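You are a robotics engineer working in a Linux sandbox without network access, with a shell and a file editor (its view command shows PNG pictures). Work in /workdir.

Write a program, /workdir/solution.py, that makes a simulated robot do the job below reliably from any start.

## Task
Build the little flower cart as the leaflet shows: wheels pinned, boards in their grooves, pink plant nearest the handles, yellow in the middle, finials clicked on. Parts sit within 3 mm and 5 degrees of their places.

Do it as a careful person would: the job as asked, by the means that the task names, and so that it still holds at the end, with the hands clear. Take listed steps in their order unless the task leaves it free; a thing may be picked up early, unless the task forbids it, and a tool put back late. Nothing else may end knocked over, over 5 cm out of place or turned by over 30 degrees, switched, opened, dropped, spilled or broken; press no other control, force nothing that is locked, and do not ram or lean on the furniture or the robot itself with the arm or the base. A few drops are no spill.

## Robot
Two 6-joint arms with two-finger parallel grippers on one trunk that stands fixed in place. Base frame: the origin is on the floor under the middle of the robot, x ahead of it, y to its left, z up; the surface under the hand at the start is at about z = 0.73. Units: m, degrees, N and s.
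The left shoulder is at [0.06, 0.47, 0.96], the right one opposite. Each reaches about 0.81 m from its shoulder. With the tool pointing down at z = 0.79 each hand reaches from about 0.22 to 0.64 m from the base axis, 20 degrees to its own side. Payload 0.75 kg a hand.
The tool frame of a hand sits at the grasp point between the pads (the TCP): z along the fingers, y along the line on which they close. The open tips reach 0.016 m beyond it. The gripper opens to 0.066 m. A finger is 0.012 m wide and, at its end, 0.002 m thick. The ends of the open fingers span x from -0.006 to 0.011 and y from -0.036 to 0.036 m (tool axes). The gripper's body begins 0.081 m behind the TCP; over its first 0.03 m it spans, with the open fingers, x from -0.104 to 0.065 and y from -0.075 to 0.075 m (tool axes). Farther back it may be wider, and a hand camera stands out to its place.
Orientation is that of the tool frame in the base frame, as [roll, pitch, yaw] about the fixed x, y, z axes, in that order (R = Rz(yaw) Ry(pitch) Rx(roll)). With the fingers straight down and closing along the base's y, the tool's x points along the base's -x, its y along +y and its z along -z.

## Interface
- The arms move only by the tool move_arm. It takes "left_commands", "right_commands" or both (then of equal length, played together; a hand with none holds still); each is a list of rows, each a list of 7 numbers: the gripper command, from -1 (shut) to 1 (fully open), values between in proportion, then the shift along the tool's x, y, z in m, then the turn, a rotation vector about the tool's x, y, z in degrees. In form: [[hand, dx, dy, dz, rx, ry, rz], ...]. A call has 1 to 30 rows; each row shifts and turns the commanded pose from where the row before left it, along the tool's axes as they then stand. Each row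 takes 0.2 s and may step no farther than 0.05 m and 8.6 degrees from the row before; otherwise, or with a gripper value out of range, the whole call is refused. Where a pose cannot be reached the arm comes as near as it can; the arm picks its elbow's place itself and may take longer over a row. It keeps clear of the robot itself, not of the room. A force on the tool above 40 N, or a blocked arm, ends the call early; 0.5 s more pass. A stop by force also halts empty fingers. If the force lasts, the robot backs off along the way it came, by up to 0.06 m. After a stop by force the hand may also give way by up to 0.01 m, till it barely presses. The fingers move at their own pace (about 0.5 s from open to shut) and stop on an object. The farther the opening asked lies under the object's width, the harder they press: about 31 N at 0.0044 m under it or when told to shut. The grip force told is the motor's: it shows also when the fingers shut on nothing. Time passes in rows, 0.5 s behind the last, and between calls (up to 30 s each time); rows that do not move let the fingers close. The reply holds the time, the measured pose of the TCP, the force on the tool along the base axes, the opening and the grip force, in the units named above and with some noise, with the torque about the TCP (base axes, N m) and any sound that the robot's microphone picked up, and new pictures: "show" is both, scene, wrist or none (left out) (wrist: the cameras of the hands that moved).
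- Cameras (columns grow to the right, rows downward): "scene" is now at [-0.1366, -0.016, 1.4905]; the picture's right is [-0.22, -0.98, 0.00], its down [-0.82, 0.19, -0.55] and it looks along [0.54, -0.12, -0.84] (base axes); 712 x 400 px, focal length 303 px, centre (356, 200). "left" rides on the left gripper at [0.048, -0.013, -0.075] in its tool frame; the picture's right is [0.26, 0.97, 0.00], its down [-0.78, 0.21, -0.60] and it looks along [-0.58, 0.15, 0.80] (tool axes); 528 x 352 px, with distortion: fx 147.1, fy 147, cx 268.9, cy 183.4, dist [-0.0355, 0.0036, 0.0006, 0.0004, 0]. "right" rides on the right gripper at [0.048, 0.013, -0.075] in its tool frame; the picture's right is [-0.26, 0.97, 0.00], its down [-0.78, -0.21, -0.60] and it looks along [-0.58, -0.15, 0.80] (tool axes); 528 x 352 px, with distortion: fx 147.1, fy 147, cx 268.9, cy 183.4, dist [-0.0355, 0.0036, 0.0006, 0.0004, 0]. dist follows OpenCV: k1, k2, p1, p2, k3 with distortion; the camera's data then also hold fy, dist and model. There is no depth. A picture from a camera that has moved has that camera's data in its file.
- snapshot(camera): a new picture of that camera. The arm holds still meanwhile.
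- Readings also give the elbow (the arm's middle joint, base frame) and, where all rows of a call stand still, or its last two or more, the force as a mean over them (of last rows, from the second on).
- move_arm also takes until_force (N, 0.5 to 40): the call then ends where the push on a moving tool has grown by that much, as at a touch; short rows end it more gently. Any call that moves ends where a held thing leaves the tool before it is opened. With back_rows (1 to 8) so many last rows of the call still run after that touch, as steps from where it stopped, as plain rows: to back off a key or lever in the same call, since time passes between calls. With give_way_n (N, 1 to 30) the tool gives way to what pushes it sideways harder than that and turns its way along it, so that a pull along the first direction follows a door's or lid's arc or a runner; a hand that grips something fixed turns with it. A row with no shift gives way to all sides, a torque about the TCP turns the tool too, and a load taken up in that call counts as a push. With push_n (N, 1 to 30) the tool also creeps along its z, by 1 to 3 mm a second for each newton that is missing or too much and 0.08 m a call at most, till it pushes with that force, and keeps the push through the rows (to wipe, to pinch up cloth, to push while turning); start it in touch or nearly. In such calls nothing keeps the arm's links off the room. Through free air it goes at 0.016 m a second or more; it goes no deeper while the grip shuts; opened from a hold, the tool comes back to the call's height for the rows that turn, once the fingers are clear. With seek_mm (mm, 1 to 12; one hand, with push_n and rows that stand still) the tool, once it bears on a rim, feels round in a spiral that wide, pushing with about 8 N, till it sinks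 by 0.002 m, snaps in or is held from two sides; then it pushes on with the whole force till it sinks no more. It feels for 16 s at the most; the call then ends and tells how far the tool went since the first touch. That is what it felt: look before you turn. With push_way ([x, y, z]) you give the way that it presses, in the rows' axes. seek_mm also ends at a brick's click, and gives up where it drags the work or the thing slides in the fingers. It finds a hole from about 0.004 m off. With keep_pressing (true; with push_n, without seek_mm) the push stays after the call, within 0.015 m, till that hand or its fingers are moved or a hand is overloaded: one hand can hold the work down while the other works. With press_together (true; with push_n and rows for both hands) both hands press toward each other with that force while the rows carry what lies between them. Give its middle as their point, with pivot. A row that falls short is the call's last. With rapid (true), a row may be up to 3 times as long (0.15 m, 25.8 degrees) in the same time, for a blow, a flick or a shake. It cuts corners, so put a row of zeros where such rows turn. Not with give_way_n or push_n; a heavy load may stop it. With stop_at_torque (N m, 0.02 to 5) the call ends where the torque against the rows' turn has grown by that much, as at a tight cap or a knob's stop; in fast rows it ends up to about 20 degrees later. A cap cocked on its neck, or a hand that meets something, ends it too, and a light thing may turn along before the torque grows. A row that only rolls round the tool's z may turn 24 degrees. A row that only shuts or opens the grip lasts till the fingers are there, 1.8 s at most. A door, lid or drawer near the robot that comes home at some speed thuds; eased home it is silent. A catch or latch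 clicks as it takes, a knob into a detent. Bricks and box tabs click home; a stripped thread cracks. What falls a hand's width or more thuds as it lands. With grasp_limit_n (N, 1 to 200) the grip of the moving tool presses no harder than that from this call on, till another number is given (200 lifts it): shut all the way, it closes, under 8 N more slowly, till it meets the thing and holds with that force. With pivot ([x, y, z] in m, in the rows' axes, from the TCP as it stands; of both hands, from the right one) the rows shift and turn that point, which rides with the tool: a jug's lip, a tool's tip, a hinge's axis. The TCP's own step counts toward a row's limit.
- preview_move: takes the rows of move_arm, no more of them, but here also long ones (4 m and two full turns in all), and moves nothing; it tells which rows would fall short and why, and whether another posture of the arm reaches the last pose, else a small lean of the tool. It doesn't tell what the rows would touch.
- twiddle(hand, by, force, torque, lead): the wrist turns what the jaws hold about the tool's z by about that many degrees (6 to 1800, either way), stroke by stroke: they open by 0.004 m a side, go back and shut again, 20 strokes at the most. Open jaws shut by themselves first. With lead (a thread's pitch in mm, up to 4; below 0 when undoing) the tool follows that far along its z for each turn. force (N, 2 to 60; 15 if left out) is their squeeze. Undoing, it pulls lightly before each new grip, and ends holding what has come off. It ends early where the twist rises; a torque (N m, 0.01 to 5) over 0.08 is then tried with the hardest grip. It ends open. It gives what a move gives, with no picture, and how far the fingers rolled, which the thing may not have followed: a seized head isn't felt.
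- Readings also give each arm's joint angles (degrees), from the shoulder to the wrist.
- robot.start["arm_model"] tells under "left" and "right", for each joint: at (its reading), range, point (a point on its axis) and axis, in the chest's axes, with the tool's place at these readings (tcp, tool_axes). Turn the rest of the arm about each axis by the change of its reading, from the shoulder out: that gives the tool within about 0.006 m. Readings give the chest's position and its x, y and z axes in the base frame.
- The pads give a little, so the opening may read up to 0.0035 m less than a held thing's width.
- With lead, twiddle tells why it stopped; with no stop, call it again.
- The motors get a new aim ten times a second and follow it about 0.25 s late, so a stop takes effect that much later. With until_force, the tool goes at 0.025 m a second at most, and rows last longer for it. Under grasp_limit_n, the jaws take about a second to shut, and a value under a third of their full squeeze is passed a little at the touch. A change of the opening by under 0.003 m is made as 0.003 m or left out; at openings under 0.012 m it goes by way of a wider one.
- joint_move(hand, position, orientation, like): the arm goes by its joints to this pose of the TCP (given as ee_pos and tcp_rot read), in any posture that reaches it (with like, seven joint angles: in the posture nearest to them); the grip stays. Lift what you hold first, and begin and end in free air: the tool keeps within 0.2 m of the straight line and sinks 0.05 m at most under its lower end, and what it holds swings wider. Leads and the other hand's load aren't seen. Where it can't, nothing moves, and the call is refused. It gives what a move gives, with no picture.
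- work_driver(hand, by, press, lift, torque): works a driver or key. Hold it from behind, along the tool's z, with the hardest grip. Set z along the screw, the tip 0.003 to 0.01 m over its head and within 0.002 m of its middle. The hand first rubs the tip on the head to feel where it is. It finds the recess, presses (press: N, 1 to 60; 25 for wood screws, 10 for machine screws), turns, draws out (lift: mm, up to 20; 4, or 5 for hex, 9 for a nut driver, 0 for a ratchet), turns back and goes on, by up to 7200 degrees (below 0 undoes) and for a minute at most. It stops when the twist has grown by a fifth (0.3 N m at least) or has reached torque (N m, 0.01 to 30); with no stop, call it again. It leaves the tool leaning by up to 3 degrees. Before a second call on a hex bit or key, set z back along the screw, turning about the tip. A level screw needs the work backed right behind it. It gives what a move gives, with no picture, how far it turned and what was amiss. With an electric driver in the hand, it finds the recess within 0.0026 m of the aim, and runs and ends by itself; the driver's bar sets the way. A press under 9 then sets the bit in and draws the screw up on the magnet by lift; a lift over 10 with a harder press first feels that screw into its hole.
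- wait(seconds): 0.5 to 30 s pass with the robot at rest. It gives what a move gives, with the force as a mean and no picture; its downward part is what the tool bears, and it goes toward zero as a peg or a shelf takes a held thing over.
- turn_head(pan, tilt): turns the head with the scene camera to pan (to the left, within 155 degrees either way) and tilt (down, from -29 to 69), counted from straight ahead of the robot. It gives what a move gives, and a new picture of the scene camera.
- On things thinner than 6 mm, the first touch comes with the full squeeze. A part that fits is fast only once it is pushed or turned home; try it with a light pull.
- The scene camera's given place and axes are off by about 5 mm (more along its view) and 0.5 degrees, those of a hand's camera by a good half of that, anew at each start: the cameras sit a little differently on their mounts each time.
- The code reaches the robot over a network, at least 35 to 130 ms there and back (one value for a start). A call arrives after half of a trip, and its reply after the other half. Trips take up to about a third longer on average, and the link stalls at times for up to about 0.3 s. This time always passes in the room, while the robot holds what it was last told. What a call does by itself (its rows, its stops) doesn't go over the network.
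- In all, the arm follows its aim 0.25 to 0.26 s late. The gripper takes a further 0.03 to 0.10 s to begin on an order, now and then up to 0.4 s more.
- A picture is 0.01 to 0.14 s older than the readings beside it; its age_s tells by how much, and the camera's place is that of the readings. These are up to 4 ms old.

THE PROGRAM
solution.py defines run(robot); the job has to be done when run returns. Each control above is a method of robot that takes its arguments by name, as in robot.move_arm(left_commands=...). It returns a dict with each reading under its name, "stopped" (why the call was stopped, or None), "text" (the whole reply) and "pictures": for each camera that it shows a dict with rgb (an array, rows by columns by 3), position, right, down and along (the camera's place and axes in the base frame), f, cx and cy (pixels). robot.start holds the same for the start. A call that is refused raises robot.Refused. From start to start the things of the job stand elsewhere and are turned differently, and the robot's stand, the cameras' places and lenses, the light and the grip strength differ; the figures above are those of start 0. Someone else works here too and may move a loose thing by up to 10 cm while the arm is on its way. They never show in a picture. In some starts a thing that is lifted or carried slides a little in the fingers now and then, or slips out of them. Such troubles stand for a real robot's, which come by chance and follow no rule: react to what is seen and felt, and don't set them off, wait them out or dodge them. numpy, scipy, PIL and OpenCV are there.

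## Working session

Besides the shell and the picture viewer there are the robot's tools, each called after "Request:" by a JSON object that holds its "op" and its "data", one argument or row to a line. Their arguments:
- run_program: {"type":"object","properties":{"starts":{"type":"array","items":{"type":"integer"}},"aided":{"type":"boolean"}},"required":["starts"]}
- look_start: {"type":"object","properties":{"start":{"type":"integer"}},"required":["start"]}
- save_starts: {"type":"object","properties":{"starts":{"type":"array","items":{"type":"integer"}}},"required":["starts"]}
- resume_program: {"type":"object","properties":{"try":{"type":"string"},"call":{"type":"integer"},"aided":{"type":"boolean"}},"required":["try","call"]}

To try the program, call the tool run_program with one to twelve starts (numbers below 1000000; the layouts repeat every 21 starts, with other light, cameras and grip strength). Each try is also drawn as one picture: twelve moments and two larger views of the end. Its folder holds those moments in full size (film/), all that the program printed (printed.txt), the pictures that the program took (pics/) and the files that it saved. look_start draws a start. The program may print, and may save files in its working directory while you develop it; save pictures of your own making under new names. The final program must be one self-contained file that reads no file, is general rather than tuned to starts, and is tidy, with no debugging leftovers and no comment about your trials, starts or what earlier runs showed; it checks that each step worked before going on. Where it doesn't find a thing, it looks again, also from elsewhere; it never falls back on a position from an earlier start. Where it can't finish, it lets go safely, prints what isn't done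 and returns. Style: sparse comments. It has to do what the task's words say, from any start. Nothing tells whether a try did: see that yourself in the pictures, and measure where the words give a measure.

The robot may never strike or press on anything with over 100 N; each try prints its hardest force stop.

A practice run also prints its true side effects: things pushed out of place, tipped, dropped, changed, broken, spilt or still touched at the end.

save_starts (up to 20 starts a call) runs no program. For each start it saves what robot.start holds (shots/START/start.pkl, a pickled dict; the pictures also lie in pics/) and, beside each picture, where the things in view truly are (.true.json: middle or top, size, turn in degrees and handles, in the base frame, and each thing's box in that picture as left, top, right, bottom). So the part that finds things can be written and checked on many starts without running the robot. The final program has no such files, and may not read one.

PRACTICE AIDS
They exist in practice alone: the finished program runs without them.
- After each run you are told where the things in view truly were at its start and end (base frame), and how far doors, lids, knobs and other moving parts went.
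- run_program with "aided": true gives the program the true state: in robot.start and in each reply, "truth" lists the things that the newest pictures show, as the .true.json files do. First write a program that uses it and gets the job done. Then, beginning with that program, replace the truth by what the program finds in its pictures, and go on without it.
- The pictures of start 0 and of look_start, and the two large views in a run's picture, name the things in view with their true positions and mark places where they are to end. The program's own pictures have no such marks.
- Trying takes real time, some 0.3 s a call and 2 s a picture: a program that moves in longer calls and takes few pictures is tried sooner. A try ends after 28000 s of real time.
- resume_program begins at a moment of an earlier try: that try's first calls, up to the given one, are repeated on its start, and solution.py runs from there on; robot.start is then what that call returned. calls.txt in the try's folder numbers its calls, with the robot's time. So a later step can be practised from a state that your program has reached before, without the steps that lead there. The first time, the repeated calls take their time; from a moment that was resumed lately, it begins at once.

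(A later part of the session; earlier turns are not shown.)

View /workdir/pics/a.png

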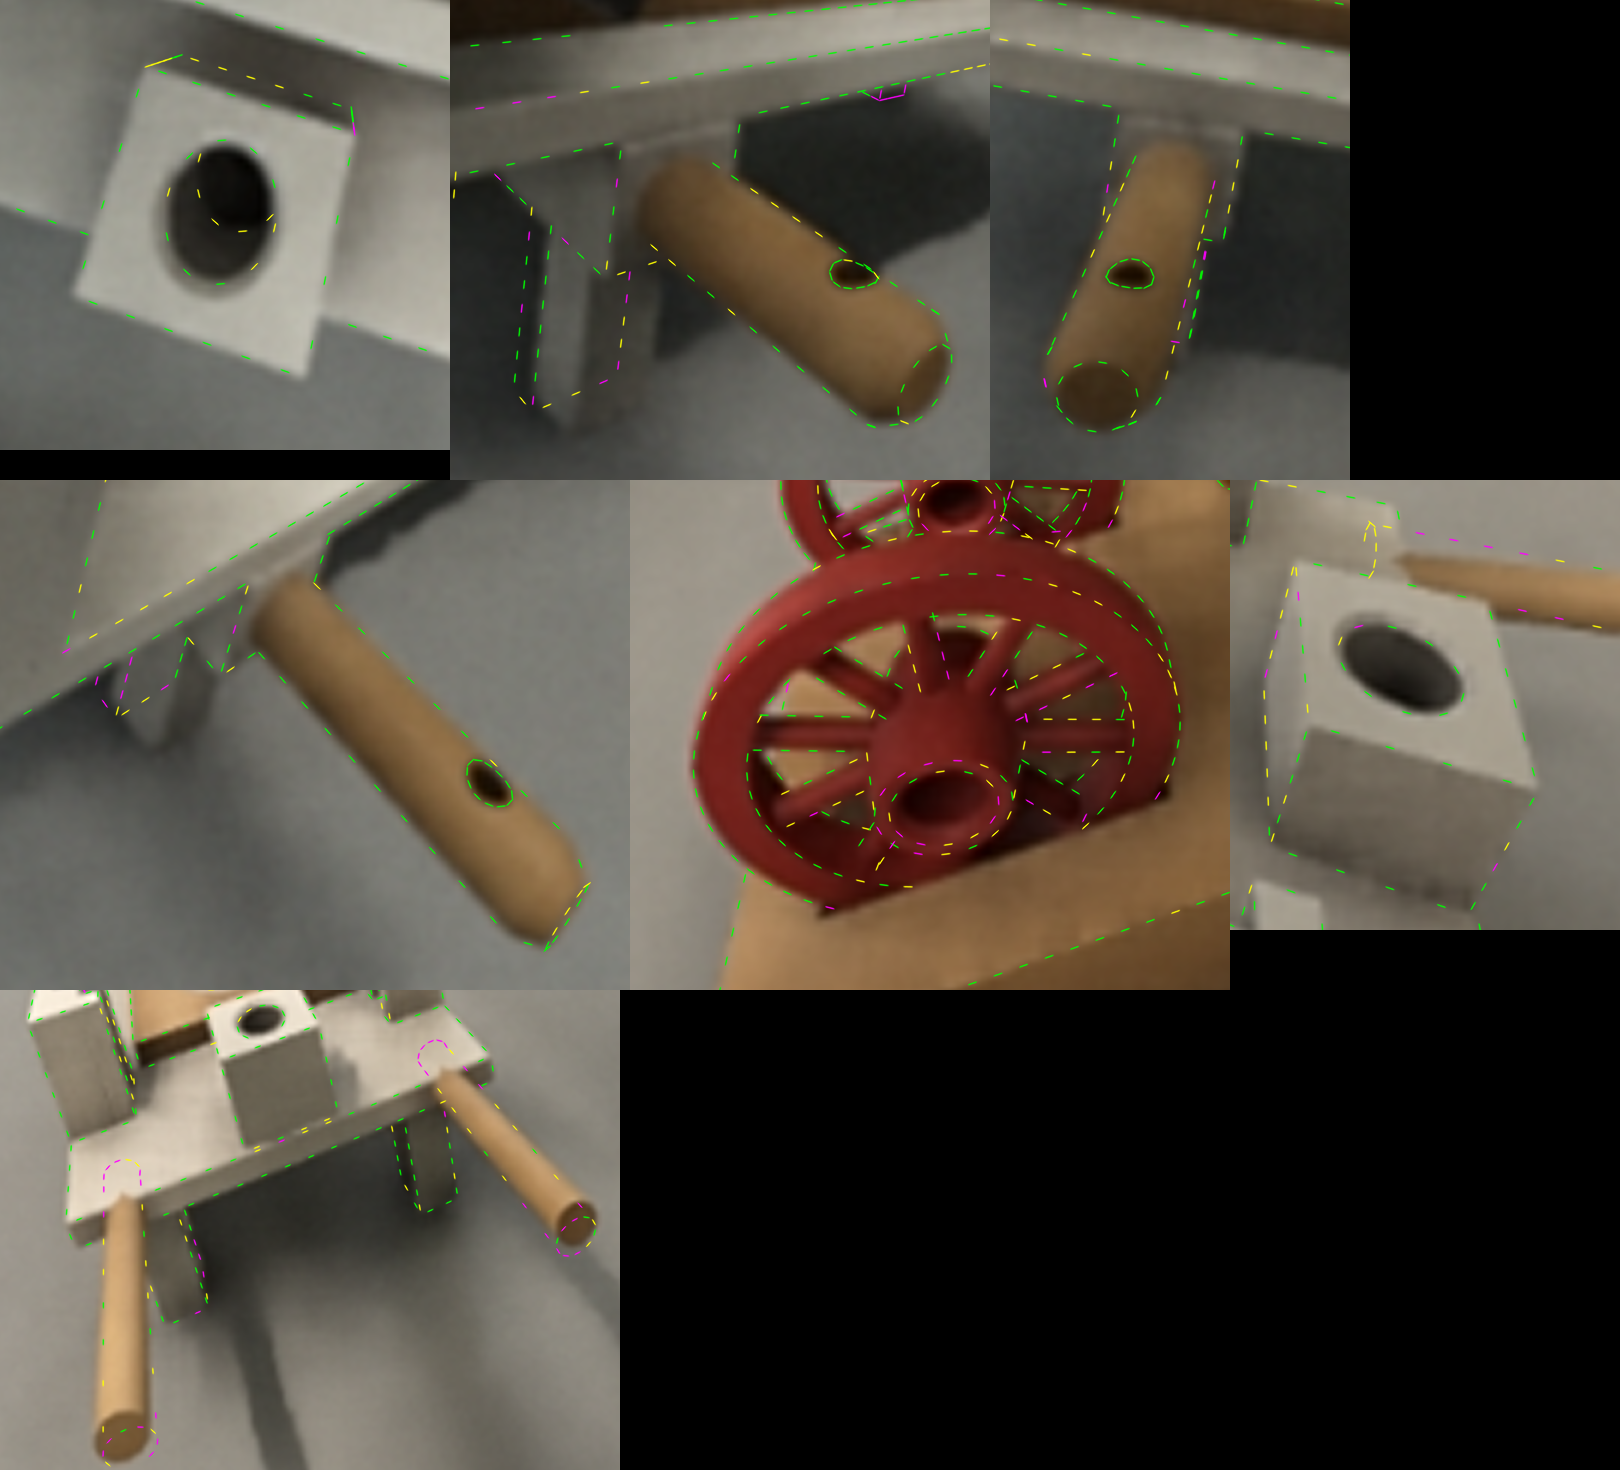

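```bash
cd /workdir; ls; ls dev runs; wc -l dev/*.py; cat dev/10_math.py dev/20_solid.py
```

```text
dev
layouts.txt
pics
runs
shots
solution.py
start0
dev:
10_math.py
20_solid.py
25_edges.py
ba.py
ba0.pkl
ba1.pkl
ba2.pkl
base0.py
base1.py
cams0.pkl
ident.py
kin.py
mont.py
p0.py
shapes0.py
t1.py
t2.py
t3.py
zoom.py

runs:
002_start1
003_start0
004_start0
  105 dev/10_math.py
  228 dev/20_solid.py
  186 dev/25_edges.py
   41 dev/ba.py
   33 dev/base0.py
   49 dev/base1.py
   35 dev/ident.py
   40 dev/kin.py
   12 dev/mont.py
   15 dev/p0.py
   71 dev/shapes0.py
    8 dev/t1.py
   14 dev/t2.py
   14 dev/t3.py
   21 dev/zoom.py
  872 total
"""Builds the flower cart: wheels, linch pins, boards, poles and plants, canopy, finials.

Every part has a solid model. The models are fitted to the edges in the pictures, which
gives the parts' places and the arms' true postures; all moves are planned on these models.
"""
import itertools

import cv2
import numpy as np
from scipy.spatial.transform import Rotation

MM = 0.001
DEG = np.pi / 180
TABLE = 0.73
EX, EY, EZ = np.eye(3)


def unit(v):
    v = np.asarray(v, float)
    return v / np.maximum(np.linalg.norm(v, axis=-1, keepdims=True), 1e-12)


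def cross(a, b):
    a, b = np.asarray(a), np.asarray(b)
    return np.stack([a[..., 1] * b[..., 2] - a[..., 2] * b[..., 1], a[..., 2] * b[..., 0] - a[..., 0] * b[..., 2],
                     a[..., 0] * b[..., 1] - a[..., 1] * b[..., 0]], -1)


def skew(v):
    return np.array([[0, -v[2], v[1]], [v[2], 0, -v[0]], [-v[1], v[0], 0]])


def turn(rotvec):
    angle = np.linalg.norm(rotvec)
    if angle < 1e-12:
        return np.eye(3)
    k = skew(np.asarray(rotvec) / angle)
    return np.eye(3) + np.sin(angle) * k + (1 - np.cos(angle)) * k @ k


def rotvec(R):
    return Rotation.from_matrix(R[:3, :3]).as_rotvec()


def rx(deg):
    c, s = np.cos(deg * DEG), np.sin(deg * DEG)
    return np.array([[1, 0, 0], [0, c, -s], [0, s, c]])


def ry(deg):
    c, s = np.cos(deg * DEG), np.sin(deg * DEG)
    return np.array([[c, 0, s], [0, 1, 0], [-s, 0, c]])


def rz(deg):
    c, s = np.cos(deg * DEG), np.sin(deg * DEG)
    return np.array([[c, -s, 0], [s, c, 0], [0, 0, 1]])


def pose(p=(0, 0, 0), R=np.eye(3)):
    T = np.eye(4)
    T[:3, :3], T[:3, 3] = R, p
    return T


def inv(T):
    return pose(-T[:3, :3].T @ T[:3, 3], T[:3, :3].T)


def put(T, points):
    return np.asarray(points) @ T[:3, :3].T + T[:3, 3]


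def shifted(T, by):
    return pose(T[:3, 3] + by, T[:3, :3])


def nudged(T, d):
    """T shifted by d[:3] and turned by d[3:] about its own origin, in the parent's axes."""
    return pose(T[:3, 3] + d[:3], turn(d[3:6]) @ T[:3, :3])


def offset(A, B):
    """The nudge that takes A to B."""
    return np.r_[B[:3, 3] - A[:3, 3], rotvec(B[:3, :3] @ A[:3, :3].T)]


def frame(z, x_hint=None):
    z = unit(z)
    if x_hint is None or np.linalg.norm(cross(z, x_hint)) < 1e-6:
        x_hint = EX if abs(z[0]) < 0.9 else EY
    y = unit(cross(z, x_hint))
    return np.stack([cross(y, z), y, z], 1)


def angle(a, b):
    return np.arccos(np.clip(unit(a) @ unit(b), -1, 1)) / DEG


def heading(v):
    return np.arctan2(v[1], v[0]) / DEG


def wrap(deg, period=360):
    return (deg + period / 2) % period - period / 2


# ---------------------------------------------------------------- solid models (sizes in mm)

(UNKNOWN, GREY, WHITE, WOOD, RED, BRASS, SAGE, GREEN, CLAY, PINK, YELLOW, PURPLE, DARK, BLACK) = range(14)
COLOURS = np.array([(120, 120, 112), (128, 127, 122), (192, 187, 174), (158, 115, 70), (145, 38, 34), (135, 98, 30),
                    (80, 112, 76), (34, 84, 44), (135, 66, 42), (185, 110, 120), (185, 145, 40), (75, 40, 125),
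                    (45, 40, 30), (32, 32, 32)], float)
BOX, CONE, BALL = range(3)


class Solid:
    """A box, a cone frustum along its z, or a ball; `cuts` are solids taken out of it."""

    def __init__(self, kind, colour, T, size, cuts=(), edges=True):
        self.kind, self.colour, self.T, self.size = kind, colour, T, np.array(size, float) * MM
        self.cuts, self.edges = list(cuts), edges


def box(colour, xs, ys, zs, T=np.eye(4), **more):
    lims = np.array([xs, ys, zs], float)
    return Solid(BOX, colour, T @ pose(lims.mean(1) * MM), abs(lims[:, 1] - lims[:, 0]) / 2, **more)


def cone(colour, a, b, r0, r1=None, **more):
    a, b = np.array(a, float), np.array(b, float)
    size = (r0, r0 if r1 is None else r1, np.linalg.norm(b - a) / 2)
    return Solid(CONE, colour, pose((a + b) / 2 * MM, frame(b - a)), size, **more)


def ball(colour, centre, r, **more):
    return Solid(BALL, colour, pose(np.array(centre, float) * MM), (r, r, r), **more)


def spans(kind, size, o, d):
    """Where rays (origin o[m], directions d[n, m]) enter and leave m solids of one kind."""
    d = np.where(abs(d) < 1e-9, 1e-9, d)
    if kind == BOX:
        t0, t1 = (-size - o) / d, (size - o) / d
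        return np.minimum(t0, t1).max(-1), np.maximum(t0, t1).min(-1)
    if kind == BALL:
        b = (o * d).sum(-1)
        disc = b * b - (o * o).sum(-1) + size[:, 0] ** 2
        root = np.sqrt(abs(disc))
        return np.where(disc > 0, -b - root, np.inf), -b + root
    slope = (size[:, 1] - size[:, 0]) / (2 * size[:, 2])
    r, dr = size[:, :2].mean(1) + slope * o[:, 2], slope * d[..., 2]
    a = d[..., 0] ** 2 + d[..., 1] ** 2 - dr * dr
    a = np.where(abs(a) < 1e-12, 1e-12, a)
    b = o[:, 0] * d[..., 0] + o[:, 1] * d[..., 1] - r * dr
    disc = b * b - a * (o[:, 0] ** 2 + o[:, 1] ** 2 - r * r)
    root = np.sqrt(abs(disc))
    lo, hi = (-b - root) / a, (-b + root) / a
    hi = np.where((a < 0) & (dr > 0), np.inf, hi)
    lo = np.where((a < 0) & (dr <= 0), -np.inf, lo)
    t0, t1 = (-size[:, 2] - o[:, 2]) / d[..., 2], (size[:, 2] - o[:, 2]) / d[..., 2]
    return np.where(disc > 0, np.maximum(lo, np.minimum(t0, t1)), np.inf), np.minimum(hi, np.maximum(t0, t1))


def ring(r, z, n):
    a = (np.arange(n) + 0.5) * 2 * np.pi / n
    c, s, o = np.cos(a), np.sin(a), np.zeros(n)
    return np.stack([r * c, r * s, o + z], 1), np.stack([-s, c, o], 1)


def stretch(a, b, step):
    n = max(1, int(np.linalg.norm(b - a) / step + 0.37))
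    t = (np.arange(n)[:, None] + 0.5) / n
    return a + t * (b - a), np.repeat(unit(b - a)[None], n, 0)


class Shape:
    def __init__(self, solids, marks=()):
        self.solids, self.marks, self.outlines = solids, marks, {}
        self.all = solids + list({id(c): c for s in solids for c in s.cuts}.values())
        self.cut_by = [(i, self.all.index(c)) for i, s in enumerate(solids) for c in s.cuts]
        self.kind = np.array([s.kind for s in self.all])
        self.colour = np.array([s.colour for s in self.all])
        self.size = np.array([s.size for s in self.all])
        self.R = np.array([s.T[:3, :3] for s in self.all])
        self.p = np.array([s.T[:3, 3] for s in self.all])
        self.half = np.where((self.kind == CONE)[:, None], np.c_[[self.size[:, :2].max(1)] * 2 + [self.size[:, 2]]].T,
                             self.size)
        reach = (abs(self.R) @ self.half[..., None])[:len(solids), :, 0]
        self.lo, self.hi = (self.p[:len(solids)] - reach).min(0), (self.p[:len(solids)] + reach).max(0)
        self.centre, self.radius = (self.lo + self.hi) / 2, np.linalg.norm(self.hi - self.lo) / 2

    def cast(self, eye, rays):
        """Distance, colour and normal where rays from eye first meet the shape."""
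        n, m = len(rays), len(self.all)
        o = np.einsum('mj,mji->mi', eye - self.p, self.R)
        t0, t1 = np.empty((n, m)), np.empty((n, m))
        for kind in set(self.kind):
            k = np.flatnonzero(self.kind == kind)
            d = (rays @ self.R[k].transpose(1, 0, 2).reshape(3, -1)).reshape(n, len(k), 3)
            t0[:, k], t1[:, k] = spans(kind, self.size[k], o[k], d)
        t0[t0 > t1] = np.inf
        t, face = t0[:, :len(self.solids)].copy(), np.tile(np.arange(len(self.solids)), (n, 1))
        for i, c in self.cut_by * 2:
            inside = (t0[:, c] - 1e-6 <= t[:, i]) & (t[:, i] < t1[:, c])
            t[inside, i], face[inside, i] = t1[inside, c], c
        t[(t > t1[:, :len(self.solids)] - 1e-5) | (t < 0.005)] = np.inf
        first = t.argmin(1)
        t, face = t[np.arange(n), first], face[np.arange(n), first]
        at = np.einsum('nj,nji->ni', eye + rays * np.minimum(t, 9)[:, None] - self.p[face], self.R[face])
        size, kind = self.size[face], self.kind[face]
        normal = np.eye(3)[(abs(at) - size).argmax(1)] * np.sign(at)
        side = np.c_[unit(at[:, :2]), (size[:, 0] - size[:, 1]) / (2 * size[:, 2])]
        cap = abs(at[:, 2:]) > size[:, 2:] - 1e-6
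        normal = np.where((kind == CONE)[:, None], np.where(cap, EZ * np.sign(at), unit(side)), normal)
        normal = np.where((kind == BALL)[:, None], unit(at), normal)
        normal = np.einsum('nij,nj->ni', self.R[face], normal) * np.where(face == first, 1, -1)[:, None]
        return t, self.colour[face], normal

    def outline(self, eye, step):
        """Points and tangents on all edges and on the round solids' contours as seen from eye."""
        if step not in self.outlines:
            parts = [(np.zeros((0, 3)), np.zeros((0, 3)))]
            for s in (s for s in self.all if s.edges and s.kind != BALL):
                if s.kind == BOX:
                    corners = [np.array(c) for c in itertools.product((-1, 1), repeat=3)]
                    lines = [stretch(a * s.size, b * s.size, step)
                             for a, b in itertools.combinations(corners, 2) if abs(a - b).sum() == 2]
                else:
                    lines = [ring(r, z, max(10, int(6.3 * r / step)))
                             for r, z in ((s.size[0], -s.size[2]), (s.size[1], s.size[2]))]
                parts += [(put(s.T, p), t @ s.T[:3, :3].T) for p, t in lines]
            parts += [(loop * MM, unit(np.roll(loop, -1, 0) - np.roll(loop, 1, 0))) for loop in self.marks]
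            self.outlines[step] = [np.concatenate(x) for x in zip(*parts)]
        parts = [self.outlines[step]]
        for s in (s for s in self.solids if s.edges and s.kind != BOX):
            e = put(inv(s.T), eye)
            if s.kind == BALL:
                r, far = s.size[0], np.linalg.norm(e)
                p, t = ring(r * np.sqrt(max(1 - (r / far) ** 2, 0)), r * r / far, max(16, int(6.3 * r / step)))
                lines = [(p @ frame(e).T, t @ frame(e).T)]
            else:
                r0, r1, h = s.size
                c = np.clip(((r0 + r1) / 2 + (r1 - r0) / (2 * h) * e[2]) / max(np.hypot(*e[:2]), 1e-6), -1, 1)
                ways = [rz(heading(e) + sign * np.arccos(c) / DEG)[:, 0] for sign in (1, -1)]
                lines = [stretch(u * r0 - EZ * h, u * r1 + EZ * h, step) for u in ways]
            parts += [(put(s.T, p), t @ s.T[:3, :3].T) for p, t in lines]
        return [np.concatenate(x) for x in zip(*parts)]

    def distance(self, points):
        """About how far each point lies outside the shape; holes count as filled."""
        n = len(self.solids)
        at = (points @ self.R[:n].transpose(1, 0, 2).reshape(3, -1)).reshape(len(points), n, 3)
        at -= np.einsum('mj,mji->mi', self.p[:n], self.R[:n])
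        size, q = self.size[:n], abs(at) - self.size[:n]
        k = self.kind[:n] == CONE
        along = np.clip(at[:, k, 2] / size[k, 2], -1, 1) / 2 + 0.5
        q[:, k, 0] = np.hypot(at[:, k, 0], at[:, k, 1]) - size[k, 0] - along * (size[k, 1] - size[k, 0])
        q[:, k, 1] = -1
        d = np.sqrt((np.maximum(q, 0) ** 2).sum(-1)) + np.minimum(q.max(-1), 0)
        k = self.kind[:n] == BALL
        d[:, k] = np.linalg.norm(at[:, k], axis=-1) - size[k, 0]
        return d.min(1)


def cast(bodies, eye, rays):
    """What rays from eye meet among (shape, pose) bodies on the table: distance, colour, normal, body."""
    t = np.where(rays[:, 2] < -1e-6, (TABLE - 2e-4 - eye[2]) / np.minimum(rays[:, 2], -1e-6), 9.0)
    colour, normal = np.where(t < 1.6, GREY, UNKNOWN), np.tile(EZ, (len(rays), 1))
    which = np.full(len(rays), -1)
    for i, (shape, T) in enumerate(bodies):
        to = put(T, shape.centre) - eye
        along = rays @ to
        k = np.flatnonzero((to @ to - along ** 2 < shape.radius ** 2) & (along > -shape.radius))
        if len(k):
            ti, ci, ni = shape.cast(put(inv(T), eye), rays[k] @ T[:3, :3])
            near = ti < t[k]
            k = k[near]
            t[k], colour[k], normal[k], which[k] = ti[near], ci[near], ni[near] @ T[:3, :3].T, i
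    return t, colour, normal, which


# ---------------------------------------------------------------- pictures

class View:
    """A picture with its lens; points are given in the camera's axes (right, down, along)."""

    def __init__(self, picture):
        self.rgb = np.asarray(picture['rgb'])[..., :3].astype(np.float32)
        self.f = np.array([picture['f'], picture.get('fy', picture['f'])], float)
        self.c = np.array([picture['cx'], picture['cy']], float) - 0.5
        self.dist = np.array(picture.get('dist', np.zeros(5)), float)
        R = np.stack([picture['right'], picture['down'], picture['along']], 1)
        self.told = pose(picture['position'], Rotation.from_matrix(R).as_matrix())
        self.size = np.array(self.rgb.shape[1::-1])
        self.log = cv2.GaussianBlur(np.log(self.rgb + 25), (0, 0), 0.6)
        self.linear = (self.rgb / 255) ** 2.2
        self.blurred = {}

    def slopes(self, blur):
        if blur not in self.blurred:
            image = cv2.GaussianBlur(self.log, (0, 0), blur)
            self.blurred[blur] = [cv2.Sobel(image, -1, *way, scale=0.25 * blur) for way in ((1, 0), (0, 1))]
        return self.blurred[blur]

    def warp(self, xy):
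        k1, k2, p1, p2, k3 = self.dist
        x, y = xy[..., 0], xy[..., 1]
        r2 = np.minimum(x * x + y * y, 7)
        k = 1 + r2 * (k1 + r2 * (k2 + r2 * k3))
        return np.stack([x * k + 2 * p1 * x * y + p2 * (r2 + 2 * x * x),
                         y * k + p1 * (r2 + 2 * y * y) + 2 * p2 * x * y], -1)

    def project(self, points):
        return self.warp(points[..., :2] / np.maximum(points[..., 2:], 1e-3)) * self.f + self.c

    def rays(self, pixels):
        target = (np.asarray(pixels, float) - self.c) / self.f
        xy = target.copy()
        for _ in range(8 if self.dist.any() else 0):
            xy += 1.08 * (target - self.warp(xy))
        return unit(np.concatenate([xy, np.ones_like(xy[..., :1])], -1))

    def shows(self, points, border=3):
        uv = self.project(points)
        return (points[..., 2] > 0.01) & ((uv > border) & (uv < self.size - 1 - border)).all(-1)

    @staticmethod
    def sample(image, uv):
        flat = uv.reshape(-1, 2).astype(np.float32)
        flat = np.r_[flat, np.zeros((-len(flat) % 512 or 512, 2), np.float32)].reshape(-1, 512, 2)
        out = cv2.remap(image, flat, None, cv2.INTER_LINEAR, borderMode=cv2.BORDER_REPLICATE)
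        return out.reshape((-1,) + image.shape[2:])[:uv.size // 2].reshape(uv.shape[:-1] + image.shape[2:])
```

```bash
cd /workdir; cat dev/25_edges.py dev/kin.py dev/base1.py
```

```text
# ---------------------------------------------------------------- model edges against picture edges

class Edges:
    """Visible edge points of the wanted bodies, with the step in colour expected across each."""

    def __init__(self, view, cam, bodies, wanted, hidden=None, spacing=3.0):
        eye, back = cam[:3, 3], inv(cam)
        parts = []
        for i in wanted:
            shape, T = bodies[i]
            far = max(np.linalg.norm(put(T, shape.centre) - eye), 0.08)
            step = 2.0 ** (round(2 * np.log2(spacing * far / view.f[0])) / 2)
            p, t = shape.outline(put(inv(T), eye), step)
            parts.append((np.full(len(p), i), np.arange(len(p)), np.full(len(p), step), p, put(back @ T, p),
                          t @ (back @ T)[:3, :3].T))
        body, index, step, local, p, t = (np.concatenate(x) for x in zip(*parts))
        uv = view.project(p)
        run = (view.project(p + t * 1e-4) - uv) * step[:, None] / 1e-4
        keep = view.shows(p) & (np.linalg.norm(run, axis=1) > 0.3)
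        if hidden is not None:
            keep &= view.sample(hidden, uv) < 0.5
        body, index, step, local, p, uv, run = (x[keep] for x in (body, index, step, local, p, uv, run))
        normal, far = unit(run) @ [[0, 1], [-1, 0]], np.linalg.norm(p, axis=1)

        def look(k, side):
            return cast(bodies, eye, view.rays(uv[k] + side * normal[k]) @ cam[:3, :3].T)

        (ta, ca, na, wa), (tb, cb, nb, wb) = look(slice(None), -0.06), look(slice(None), 0.06)
        slack = 0.001 + far * 0.012
        on = ((wa == body) & (abs(ta - far) < slack)) | ((wb == body) & (abs(tb - far) < slack))
        jump = abs(ta - tb) > 0.004
        k = np.flatnonzero(on & (np.minimum(ta, tb) > far - slack) & ((ca != cb) | jump | ((na * nb).sum(1) < 0.75)))
        (_, ca2, na2, _), (_, cb2, nb2, _) = look(k, -1.7), look(k, 1.7)
        ca, cb, na, nb = ca[k], cb[k], na[k], nb[k]
        self.clean = (ca == ca2) & (cb == cb2) & ((na * na2).sum(1) > 0.45) & ((nb * nb2).sum(1) > 0.45)
        na, nb = np.where(self.clean[:, None], na2, na), np.where(self.clean[:, None], nb2, nb)
        self.body, self.index, self.step, self.local = body[k], index[k], step[k], local[k]
        self.uv, self.normal, self.colours = uv[k], normal[k], np.c_[ca, cb]
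        self.length = np.minimum(np.linalg.norm(run[k], axis=1) / 3, 1)
        a, b = (np.log(COLOURS[c] * (0.68 + 0.32 * n[:, 2:]) + 25) for c, n in ((ca, na), (cb, nb)))
        light = (b - a).mean(1, keepdims=True)
        hue = b - a - light
        self.either = ((np.linalg.norm(hue, axis=1) < 0.12) & (abs(light[:, 0]) < 0.2)) | (ca * cb == UNKNOWN)
        self.way = np.where(self.either[:, None], unit(np.ones(3)), unit(hue + 0.3 * light))
        coloured = (ca * cb == UNKNOWN) & (np.linalg.norm(hue, axis=1) > 0.25)
        self.way[coloured], self.either[coloured] = unit(hue[coloured]), False
        self.expected = np.maximum(((b - a) * self.way).sum(1), 0.2)
        self.contact = ~jump[k] & (ca == cb) & ((na * nb).sum(1) < 0.5) & ((ta[k] + tb[k]) / 2 < far[k])

    def __len__(self):
        return len(self.uv)

    def response(self, view, steps):
        """How much the picture looks like the expected edge at these steps along each normal, from 0 to 1."""
        at = self.uv[:, None] + self.normal[:, None] * steps[:, None]
        n = self.normal[:, None]
        change = view.sample(view.log, at + n) - view.sample(view.log, at - n)
        score = (change * self.way[:, None]).sum(-1)
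        score = np.where(self.either[:, None], abs(score), score)
        return score / (abs(score) + 0.35 * self.expected[:, None])

    def match(self, view, reach, count=3):
        """Up to count candidate offsets (px along the normal) for each point, and their strengths."""
        steps = np.arange(-2 * reach - 1, 2 * reach + 2) / 2
        s = self.response(view, steps)
        peak = np.where((s[:, 1:-1] >= s[:, :-2]) & (s[:, 1:-1] > s[:, 2:]), s[:, 1:-1], 0)
        best = np.argsort(-peak, 1)[:, :count]
        strength, where = np.take_along_axis(peak, best, 1), steps[1:-1][best]
        fine = where[..., None] + np.arange(-5, 6) / 2
        raw = view.sample(view.linear, self.uv[:, None, None] + self.normal[:, None, None] * fine[..., None])
        slope = ((raw[:, :, 4:] - raw[:, :, :-4]) * (raw[:, :, 8:9] - raw[:, :, 2:3])).sum(-1)
        j = slope[..., 1:-1].argmax(-1)[..., None]
        a, b, c = (np.take_along_axis(slope, j + i, -1)[..., 0] for i in range(3))
        sub = np.clip(0.5 * (a - c) / np.minimum(a - 2 * b + c, -1e-12), -1, 1)
        return where + (j[..., 0] - 2 + sub) / 2, np.where(strength > 0.3, strength, 0)


class Fit:
    """Nudges a camera and some bodies until their edges lie on the picture's.

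    The unknowns are six numbers for the camera and six for each wanted body, with prior covariance `spread`.
    """

    def __init__(self, view, cam, bodies, wanted, spread, hidden=None, spacing=3.0):
        self.view, self.cam, self.bodies, self.wanted = view, cam, bodies, list(wanted)
        self.spread, self.hidden, self.spacing = spread + 1e-12 * np.eye(len(spread)), hidden, spacing
        self.firm = np.linalg.inv(self.spread)
        self.y, self.after = np.zeros(len(spread)), self.spread
        self.trace()

    def placed(self, y):
        bodies = list(self.bodies)
        for n, i in enumerate(self.wanted):
            bodies[i] = bodies[i][0], nudged(bodies[i][1], y[6 * n + 6:6 * n + 12])
        return nudged(self.cam, y[:6]), bodies

    def trace(self):
        cam, bodies = self.placed(self.y)
        self.edges = Edges(self.view, cam, bodies, self.wanted, self.hidden, self.spacing)

    def pixels(self, y):
        """Where the edge points fall for y, and how they move with it."""
        (cam, bodies), e = self.placed(y), self.edges
        world, J = np.zeros((len(e), 3)), np.zeros((len(e), 2, len(y)))
        for i in self.wanted:
            world[e.body == i] = put(bodies[i][1], e.local[e.body == i])
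        p = put(inv(cam), world)
        uv = self.view.project(p)
        D = np.stack([self.view.project(p + 1e-5 * axis) - uv for axis in cam[:3, :3]], -1) / 1e-5
        J[..., :3], J[..., 3:6] = -D, -cross((world - cam[:3, 3])[:, None], D)
        for n, i in enumerate(self.wanted):
            k = e.body == i
            J[k, :, 6 * n + 6:6 * n + 9] = D[k]
            J[k, :, 6 * n + 9:6 * n + 12] = cross((world[k] - bodies[i][1][:3, 3])[:, None], D[k])
        return uv, J

    def weights(self):
        e = self.edges
        return e.length * np.where(e.clean, 1, 0.3) * np.where(e.either, 0.5, 1)

    def refine(self, y, reach, scales):
        """Robust least squares on the picture edges within reach (px); returns y and its score."""
        e, weight = self.edges, self.weights()
        e.uv = self.pixels(y)[0]
        found, strength = e.match(self.view, reach)
        rows = np.arange(len(e))
        for scale in scales:
            uv, J = self.pixels(y)
            J = (J * e.normal[..., None]).sum(1)
            miss = found - ((uv - e.uv) * e.normal).sum(1)[:, None]
            like = strength ** 2 / (1 + (miss / scale) ** 2) ** 2
            best = like.argmax(1)
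            self.miss, self.like = miss[rows, best], like[rows, best]
            w = weight * self.like / max(scale, 0.6) ** 2
            for i in self.wanted:
                w[e.body == i] /= 1 + weight[e.body == i].sum() / 150
            self.after = np.linalg.inv(self.firm + (J.T * w) @ J)
            y = y + self.after @ (J.T @ (w * self.miss) - self.firm @ y)
        return y, (weight * self.like).sum() - 0.5 * y @ self.firm @ y

    def guesses(self, count, tries):
        """A few well separated values of y that suit the picture, by an annealed random search."""
        rng, e = np.random.default_rng(1), self.edges
        weight = self.weights()
        k = rng.choice(len(e), min(len(e), 220), replace=False, p=weight / weight.sum())
        uv, J = self.pixels(self.y)
        root = np.linalg.cholesky(self.spread)
        _, size, modes = np.linalg.svd((J[k] @ root).reshape(-1, len(root)) / np.sqrt(len(k)), full_matrices=False)
        size, root = size[size > 0.5], root @ modes[size > 0.5].T
        if not len(size) or size[0] < 1.2:
            return []
        move, base = (J[k] @ root).reshape(-1, len(size)), uv[k] - J[k] @ self.y
        probe = (e.normal[k][:, :, None] * e.way[k][:, None]).reshape(-1, 6).astype(np.float32)
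        z = rng.normal(size=(int(tries * min(1, size[0] / 8)), len(size))) * 1.25
        for blur in (3.0, 2.0, 1.5, 1.0):
            at = base + (z @ move.T).reshape(len(z), -1, 2)
            s = sum((self.view.sample(g, at) * probe[:, 3 * i:3 * i + 3]).sum(-1)
                    for i, g in enumerate(self.view.slopes(blur)))
            s = np.where(e.either[k], abs(s), s)
            score = (s / (abs(s) + 0.35 * e.expected[k])).mean(1) - 0.004 * (z * z).sum(1)
            kept = []
            for i in np.argsort(-score)[:300]:
                if len(kept) < 8 * blur and all(np.linalg.norm((z[i] - j) * size) > 1.2 * blur for j in kept):
                    kept.append(z[i])
            z = np.repeat(kept, 30, 0)
            z[np.arange(len(z)) % 30 > 0] += rng.normal(size=(29 * len(kept), len(size))) * np.minimum(
                0.5 * blur / size, 0.7)
        return [root @ z for z in kept[:count]]

    def run(self, search=True, tries=2500):
        if len(self.edges) > 5:
            starts = [self.y] + (self.guesses(4, tries) if search else [])
            self.y = max((self.refine(self.refine(y, 5, (3, 2, 1.5))[0], 2, (1, 0.8)) for y in starts),
                         key=lambda r: r[1])[0]
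            self.trace()
        self.match, self.seen = dict.fromkeys(self.wanted, 0.0), dict.fromkeys(self.wanted, 0.0)
        if len(self.edges) > 5:
            self.y, self.score = self.refine(self.y, 3, (1.2, 0.8, 0.6, 0.5))
            weight = self.weights()
            for i in self.wanted:
                k = self.edges.body == i
                self.seen[i] = weight[k].sum()
                self.match[i] = weight[k] @ ((self.like[k] > 0.04) & (abs(self.miss[k]) < 0.8)) / (self.seen[i] + 1e-6)
        return self
import numpy as np
from scipy.spatial.transform import Rotation as Rot
def rpy(r): return Rot.from_euler('xyz', r, degrees=True).as_matrix()
def Rz(a):
    c,s=np.cos(np.radians(a)),np.sin(np.radians(a)); return np.array([[c,-s,0],[s,c,0],[0,0,1.]])
def Ry(a):
    c,s=np.cos(np.radians(a)),np.sin(np.radians(a)); return np.array([[c,0,s],[0,1.,0],[-s,0,c]])
def Rx(a):
    c,s=np.cos(np.radians(a)),np.sin(np.radians(a)); return np.array([[1.,0,0],[0,c,-s],[0,s,c]])
DOWN=np.diag([-1.,1,-1])
L1=np.hypot(0.3,0.06); A1=np.degrees(np.arctan2(0.06,0.3)); L2=0.3; L3=0.1997
LO=np.array([-175,-104,2,-175,-105,-175.]); HI=np.array([175,70,178,175,126,175.])
def sh(side): return np.array([0.06,0.47 if side=='left' else -0.47,0.96])
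def fk(side,q,full=False):
    s=-1 if side=='left' else 1
    R=Rz(s*q[0]); p=sh(side)
    e=p+R@Ry(q[1]+A1)@np.array([0,0,L1])
    R=R@Ry(q[1]+q[2]-90); w=e+R[:,0]*L2
    R=R@Rx(s*q[3])@Ry(q[4])@Rx(s*q[5])@Ry(90)
    t=w+R[:,2]*L3
    return (t,R,e,w) if full else (t,R)
def ik(side,p,R,near=None):
    s=-1 if side=='left' else 1
    w=p-R[:,2]*L3-sh(side); r=np.hypot(w[0],w[1]); d=np.hypot(r,w[2])
    if d>L1+L2-1e-4: return None
    q0=np.degrees(np.arctan2(w[1],w[0]))
    a=np.degrees(np.arccos(np.clip((L1**2+d*d-L2**2)/(2*L1*d),-1,1))); b=np.degrees(np.arccos(np.clip((L1**2+L2**2-d*d)/(2*L1*L2),-1,1)))
    up=np.degrees(np.arctan2(r,w[2]))-a
    q1=up-A1; q2=180-b+A1
    M=(Rz(q0)@Ry(q1+q2-90)).T@R@Ry(-90)
    out=[]
    for sg in (1,-1):
        q4=sg*np.degrees(np.arccos(np.clip(M[0,0],-1,1)))
        q3=np.degrees(np.arctan2(sg*M[1,0],-sg*M[2,0])); q5=np.degrees(np.arctan2(sg*M[0,1],sg*M[0,2]))
        q=np.array([s*q0,q1,q2,s*q3,q4,s*q5])
        if (q>=LO).all() and (q<=HI).all(): out.append(q)
    if not out: return None
    if near is None: near=np.array([0,0,90,0,60,0])
    return min(out,key=lambda q:np.abs(q-near)[3:].sum())
def q6(r,side): return np.delete(np.array(r[side+'_joint angles']),2)
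import pickle, time
LOG=[]
CAMP={'left':np.array([0.048,-0.013,-0.075]),'right':np.array([0.048,0.013,-0.075])}
def unit(v): v=np.array(v,float); return v/np.linalg.norm(v)
def frame(z,xhint):
    z=unit(z); y=unit(np.cross(z,xhint)); return np.c_[np.cross(y,z),y,z]
class Arm:
    def __init__(s, robot, side):
        s.robot=robot; s.side=side; r=robot.start
        s.p=np.array(r[side+'_ee_pos']); s.R=rpy(r[side+'_tcp_rot']); s.g=1.0; s.last=r; s.q=q6(r,side)
    def row(s,p,R):
        o=[s.g,*(s.R.T@(p-s.p)),*Rot.from_matrix(s.R.T@R).as_rotvec(degrees=True)]; s.p=np.array(p,float); s.R=R
        return [float(x) for x in o]
    def send(s,rows,quiet=False,**kw):
        for i in range(0,len(rows),30):
            r=s.robot.move_arm(**{s.side+'_commands':rows[i:i+30]},**kw)
        s.last=r; s.q=q6(r,s.side)
        e=np.array(r[s.side+'_ee_pos'])-s.p
        er=Rot.from_matrix(rpy(r[s.side+'_tcp_rot'])@s.R.T).as_rotvec(degrees=True)
        if not quiet: print(s.side,'cmd',s.p.round(4),'err',(e*1000).round(1),er.round(1),'F',r[s.side+'_ft_force'],'J',s.q,r['stopped'])
        LOG.append(('move',s.side,s.p.copy(),s.R.copy(),r))
        return r
    def go(s,p,R,step=0.04,turn=7.0,**kw):
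        p=np.array(p,float); p0,R0=s.p,s.R
        rv=Rot.from_matrix(R0.T@R).as_rotvec()
        n=int(max(1,np.ceil(np.linalg.norm(p-p0)/step),np.ceil(np.degrees(np.linalg.norm(rv))/turn)))
        return s.send([s.row(p0+(p-p0)*t,R0@Rot.from_rotvec(rv*t).as_matrix()) for t in np.arange(1,n+1)/n],**kw)
    def goq(s,q,**kw):
        q0=ik(s.side,s.p,s.R,s.q); n=1
        while True:
            P=[fk(s.side,q0+(q-q0)*t) for t in np.arange(n+1)/n]
            if all(np.linalg.norm(a[0]-b[0])<0.04 and Rot.from_matrix(a[1].T@b[1]).magnitude()<np.radians(8) for a,b in zip(P,P[1:])) and np.abs(q-q0).max()/n<8: break
            n+=1
        return s.send([s.row(*a) for a in P[1:]],**kw)
    def snap(s):
        r=s.robot.snapshot(camera=s.side); LOG.append(('snap',s.side,s.last,r)); return r
    def view(s,target,dist,az,tilt,roll=0,lift=0.0,off=0.02):
        z=np.array([np.sin(np.radians(tilt))*np.cos(np.radians(az)),np.sin(np.radians(tilt))*np.sin(np.radians(az)),-np.cos(np.radians(tilt))])
        R=Rz(az)@Ry(-tilt)@DOWN@Rz(roll)
        p=np.array(target)-z*dist-R[:,0]*off
        q=ik(s.side,p,R,s.q)
        if q is None: print('unreachable',target,az,tilt); return
        if lift:
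            for pp,RR in ((s.p,s.R),(p,R)):
                for l in (lift,lift*0.7,lift*0.4,0):
                    qq=ik(s.side,pp+[0,0,l],RR,s.q)
                    if qq is not None: break
                s.goq(qq,quiet=True)
        s.goq(q); s.snap()
```

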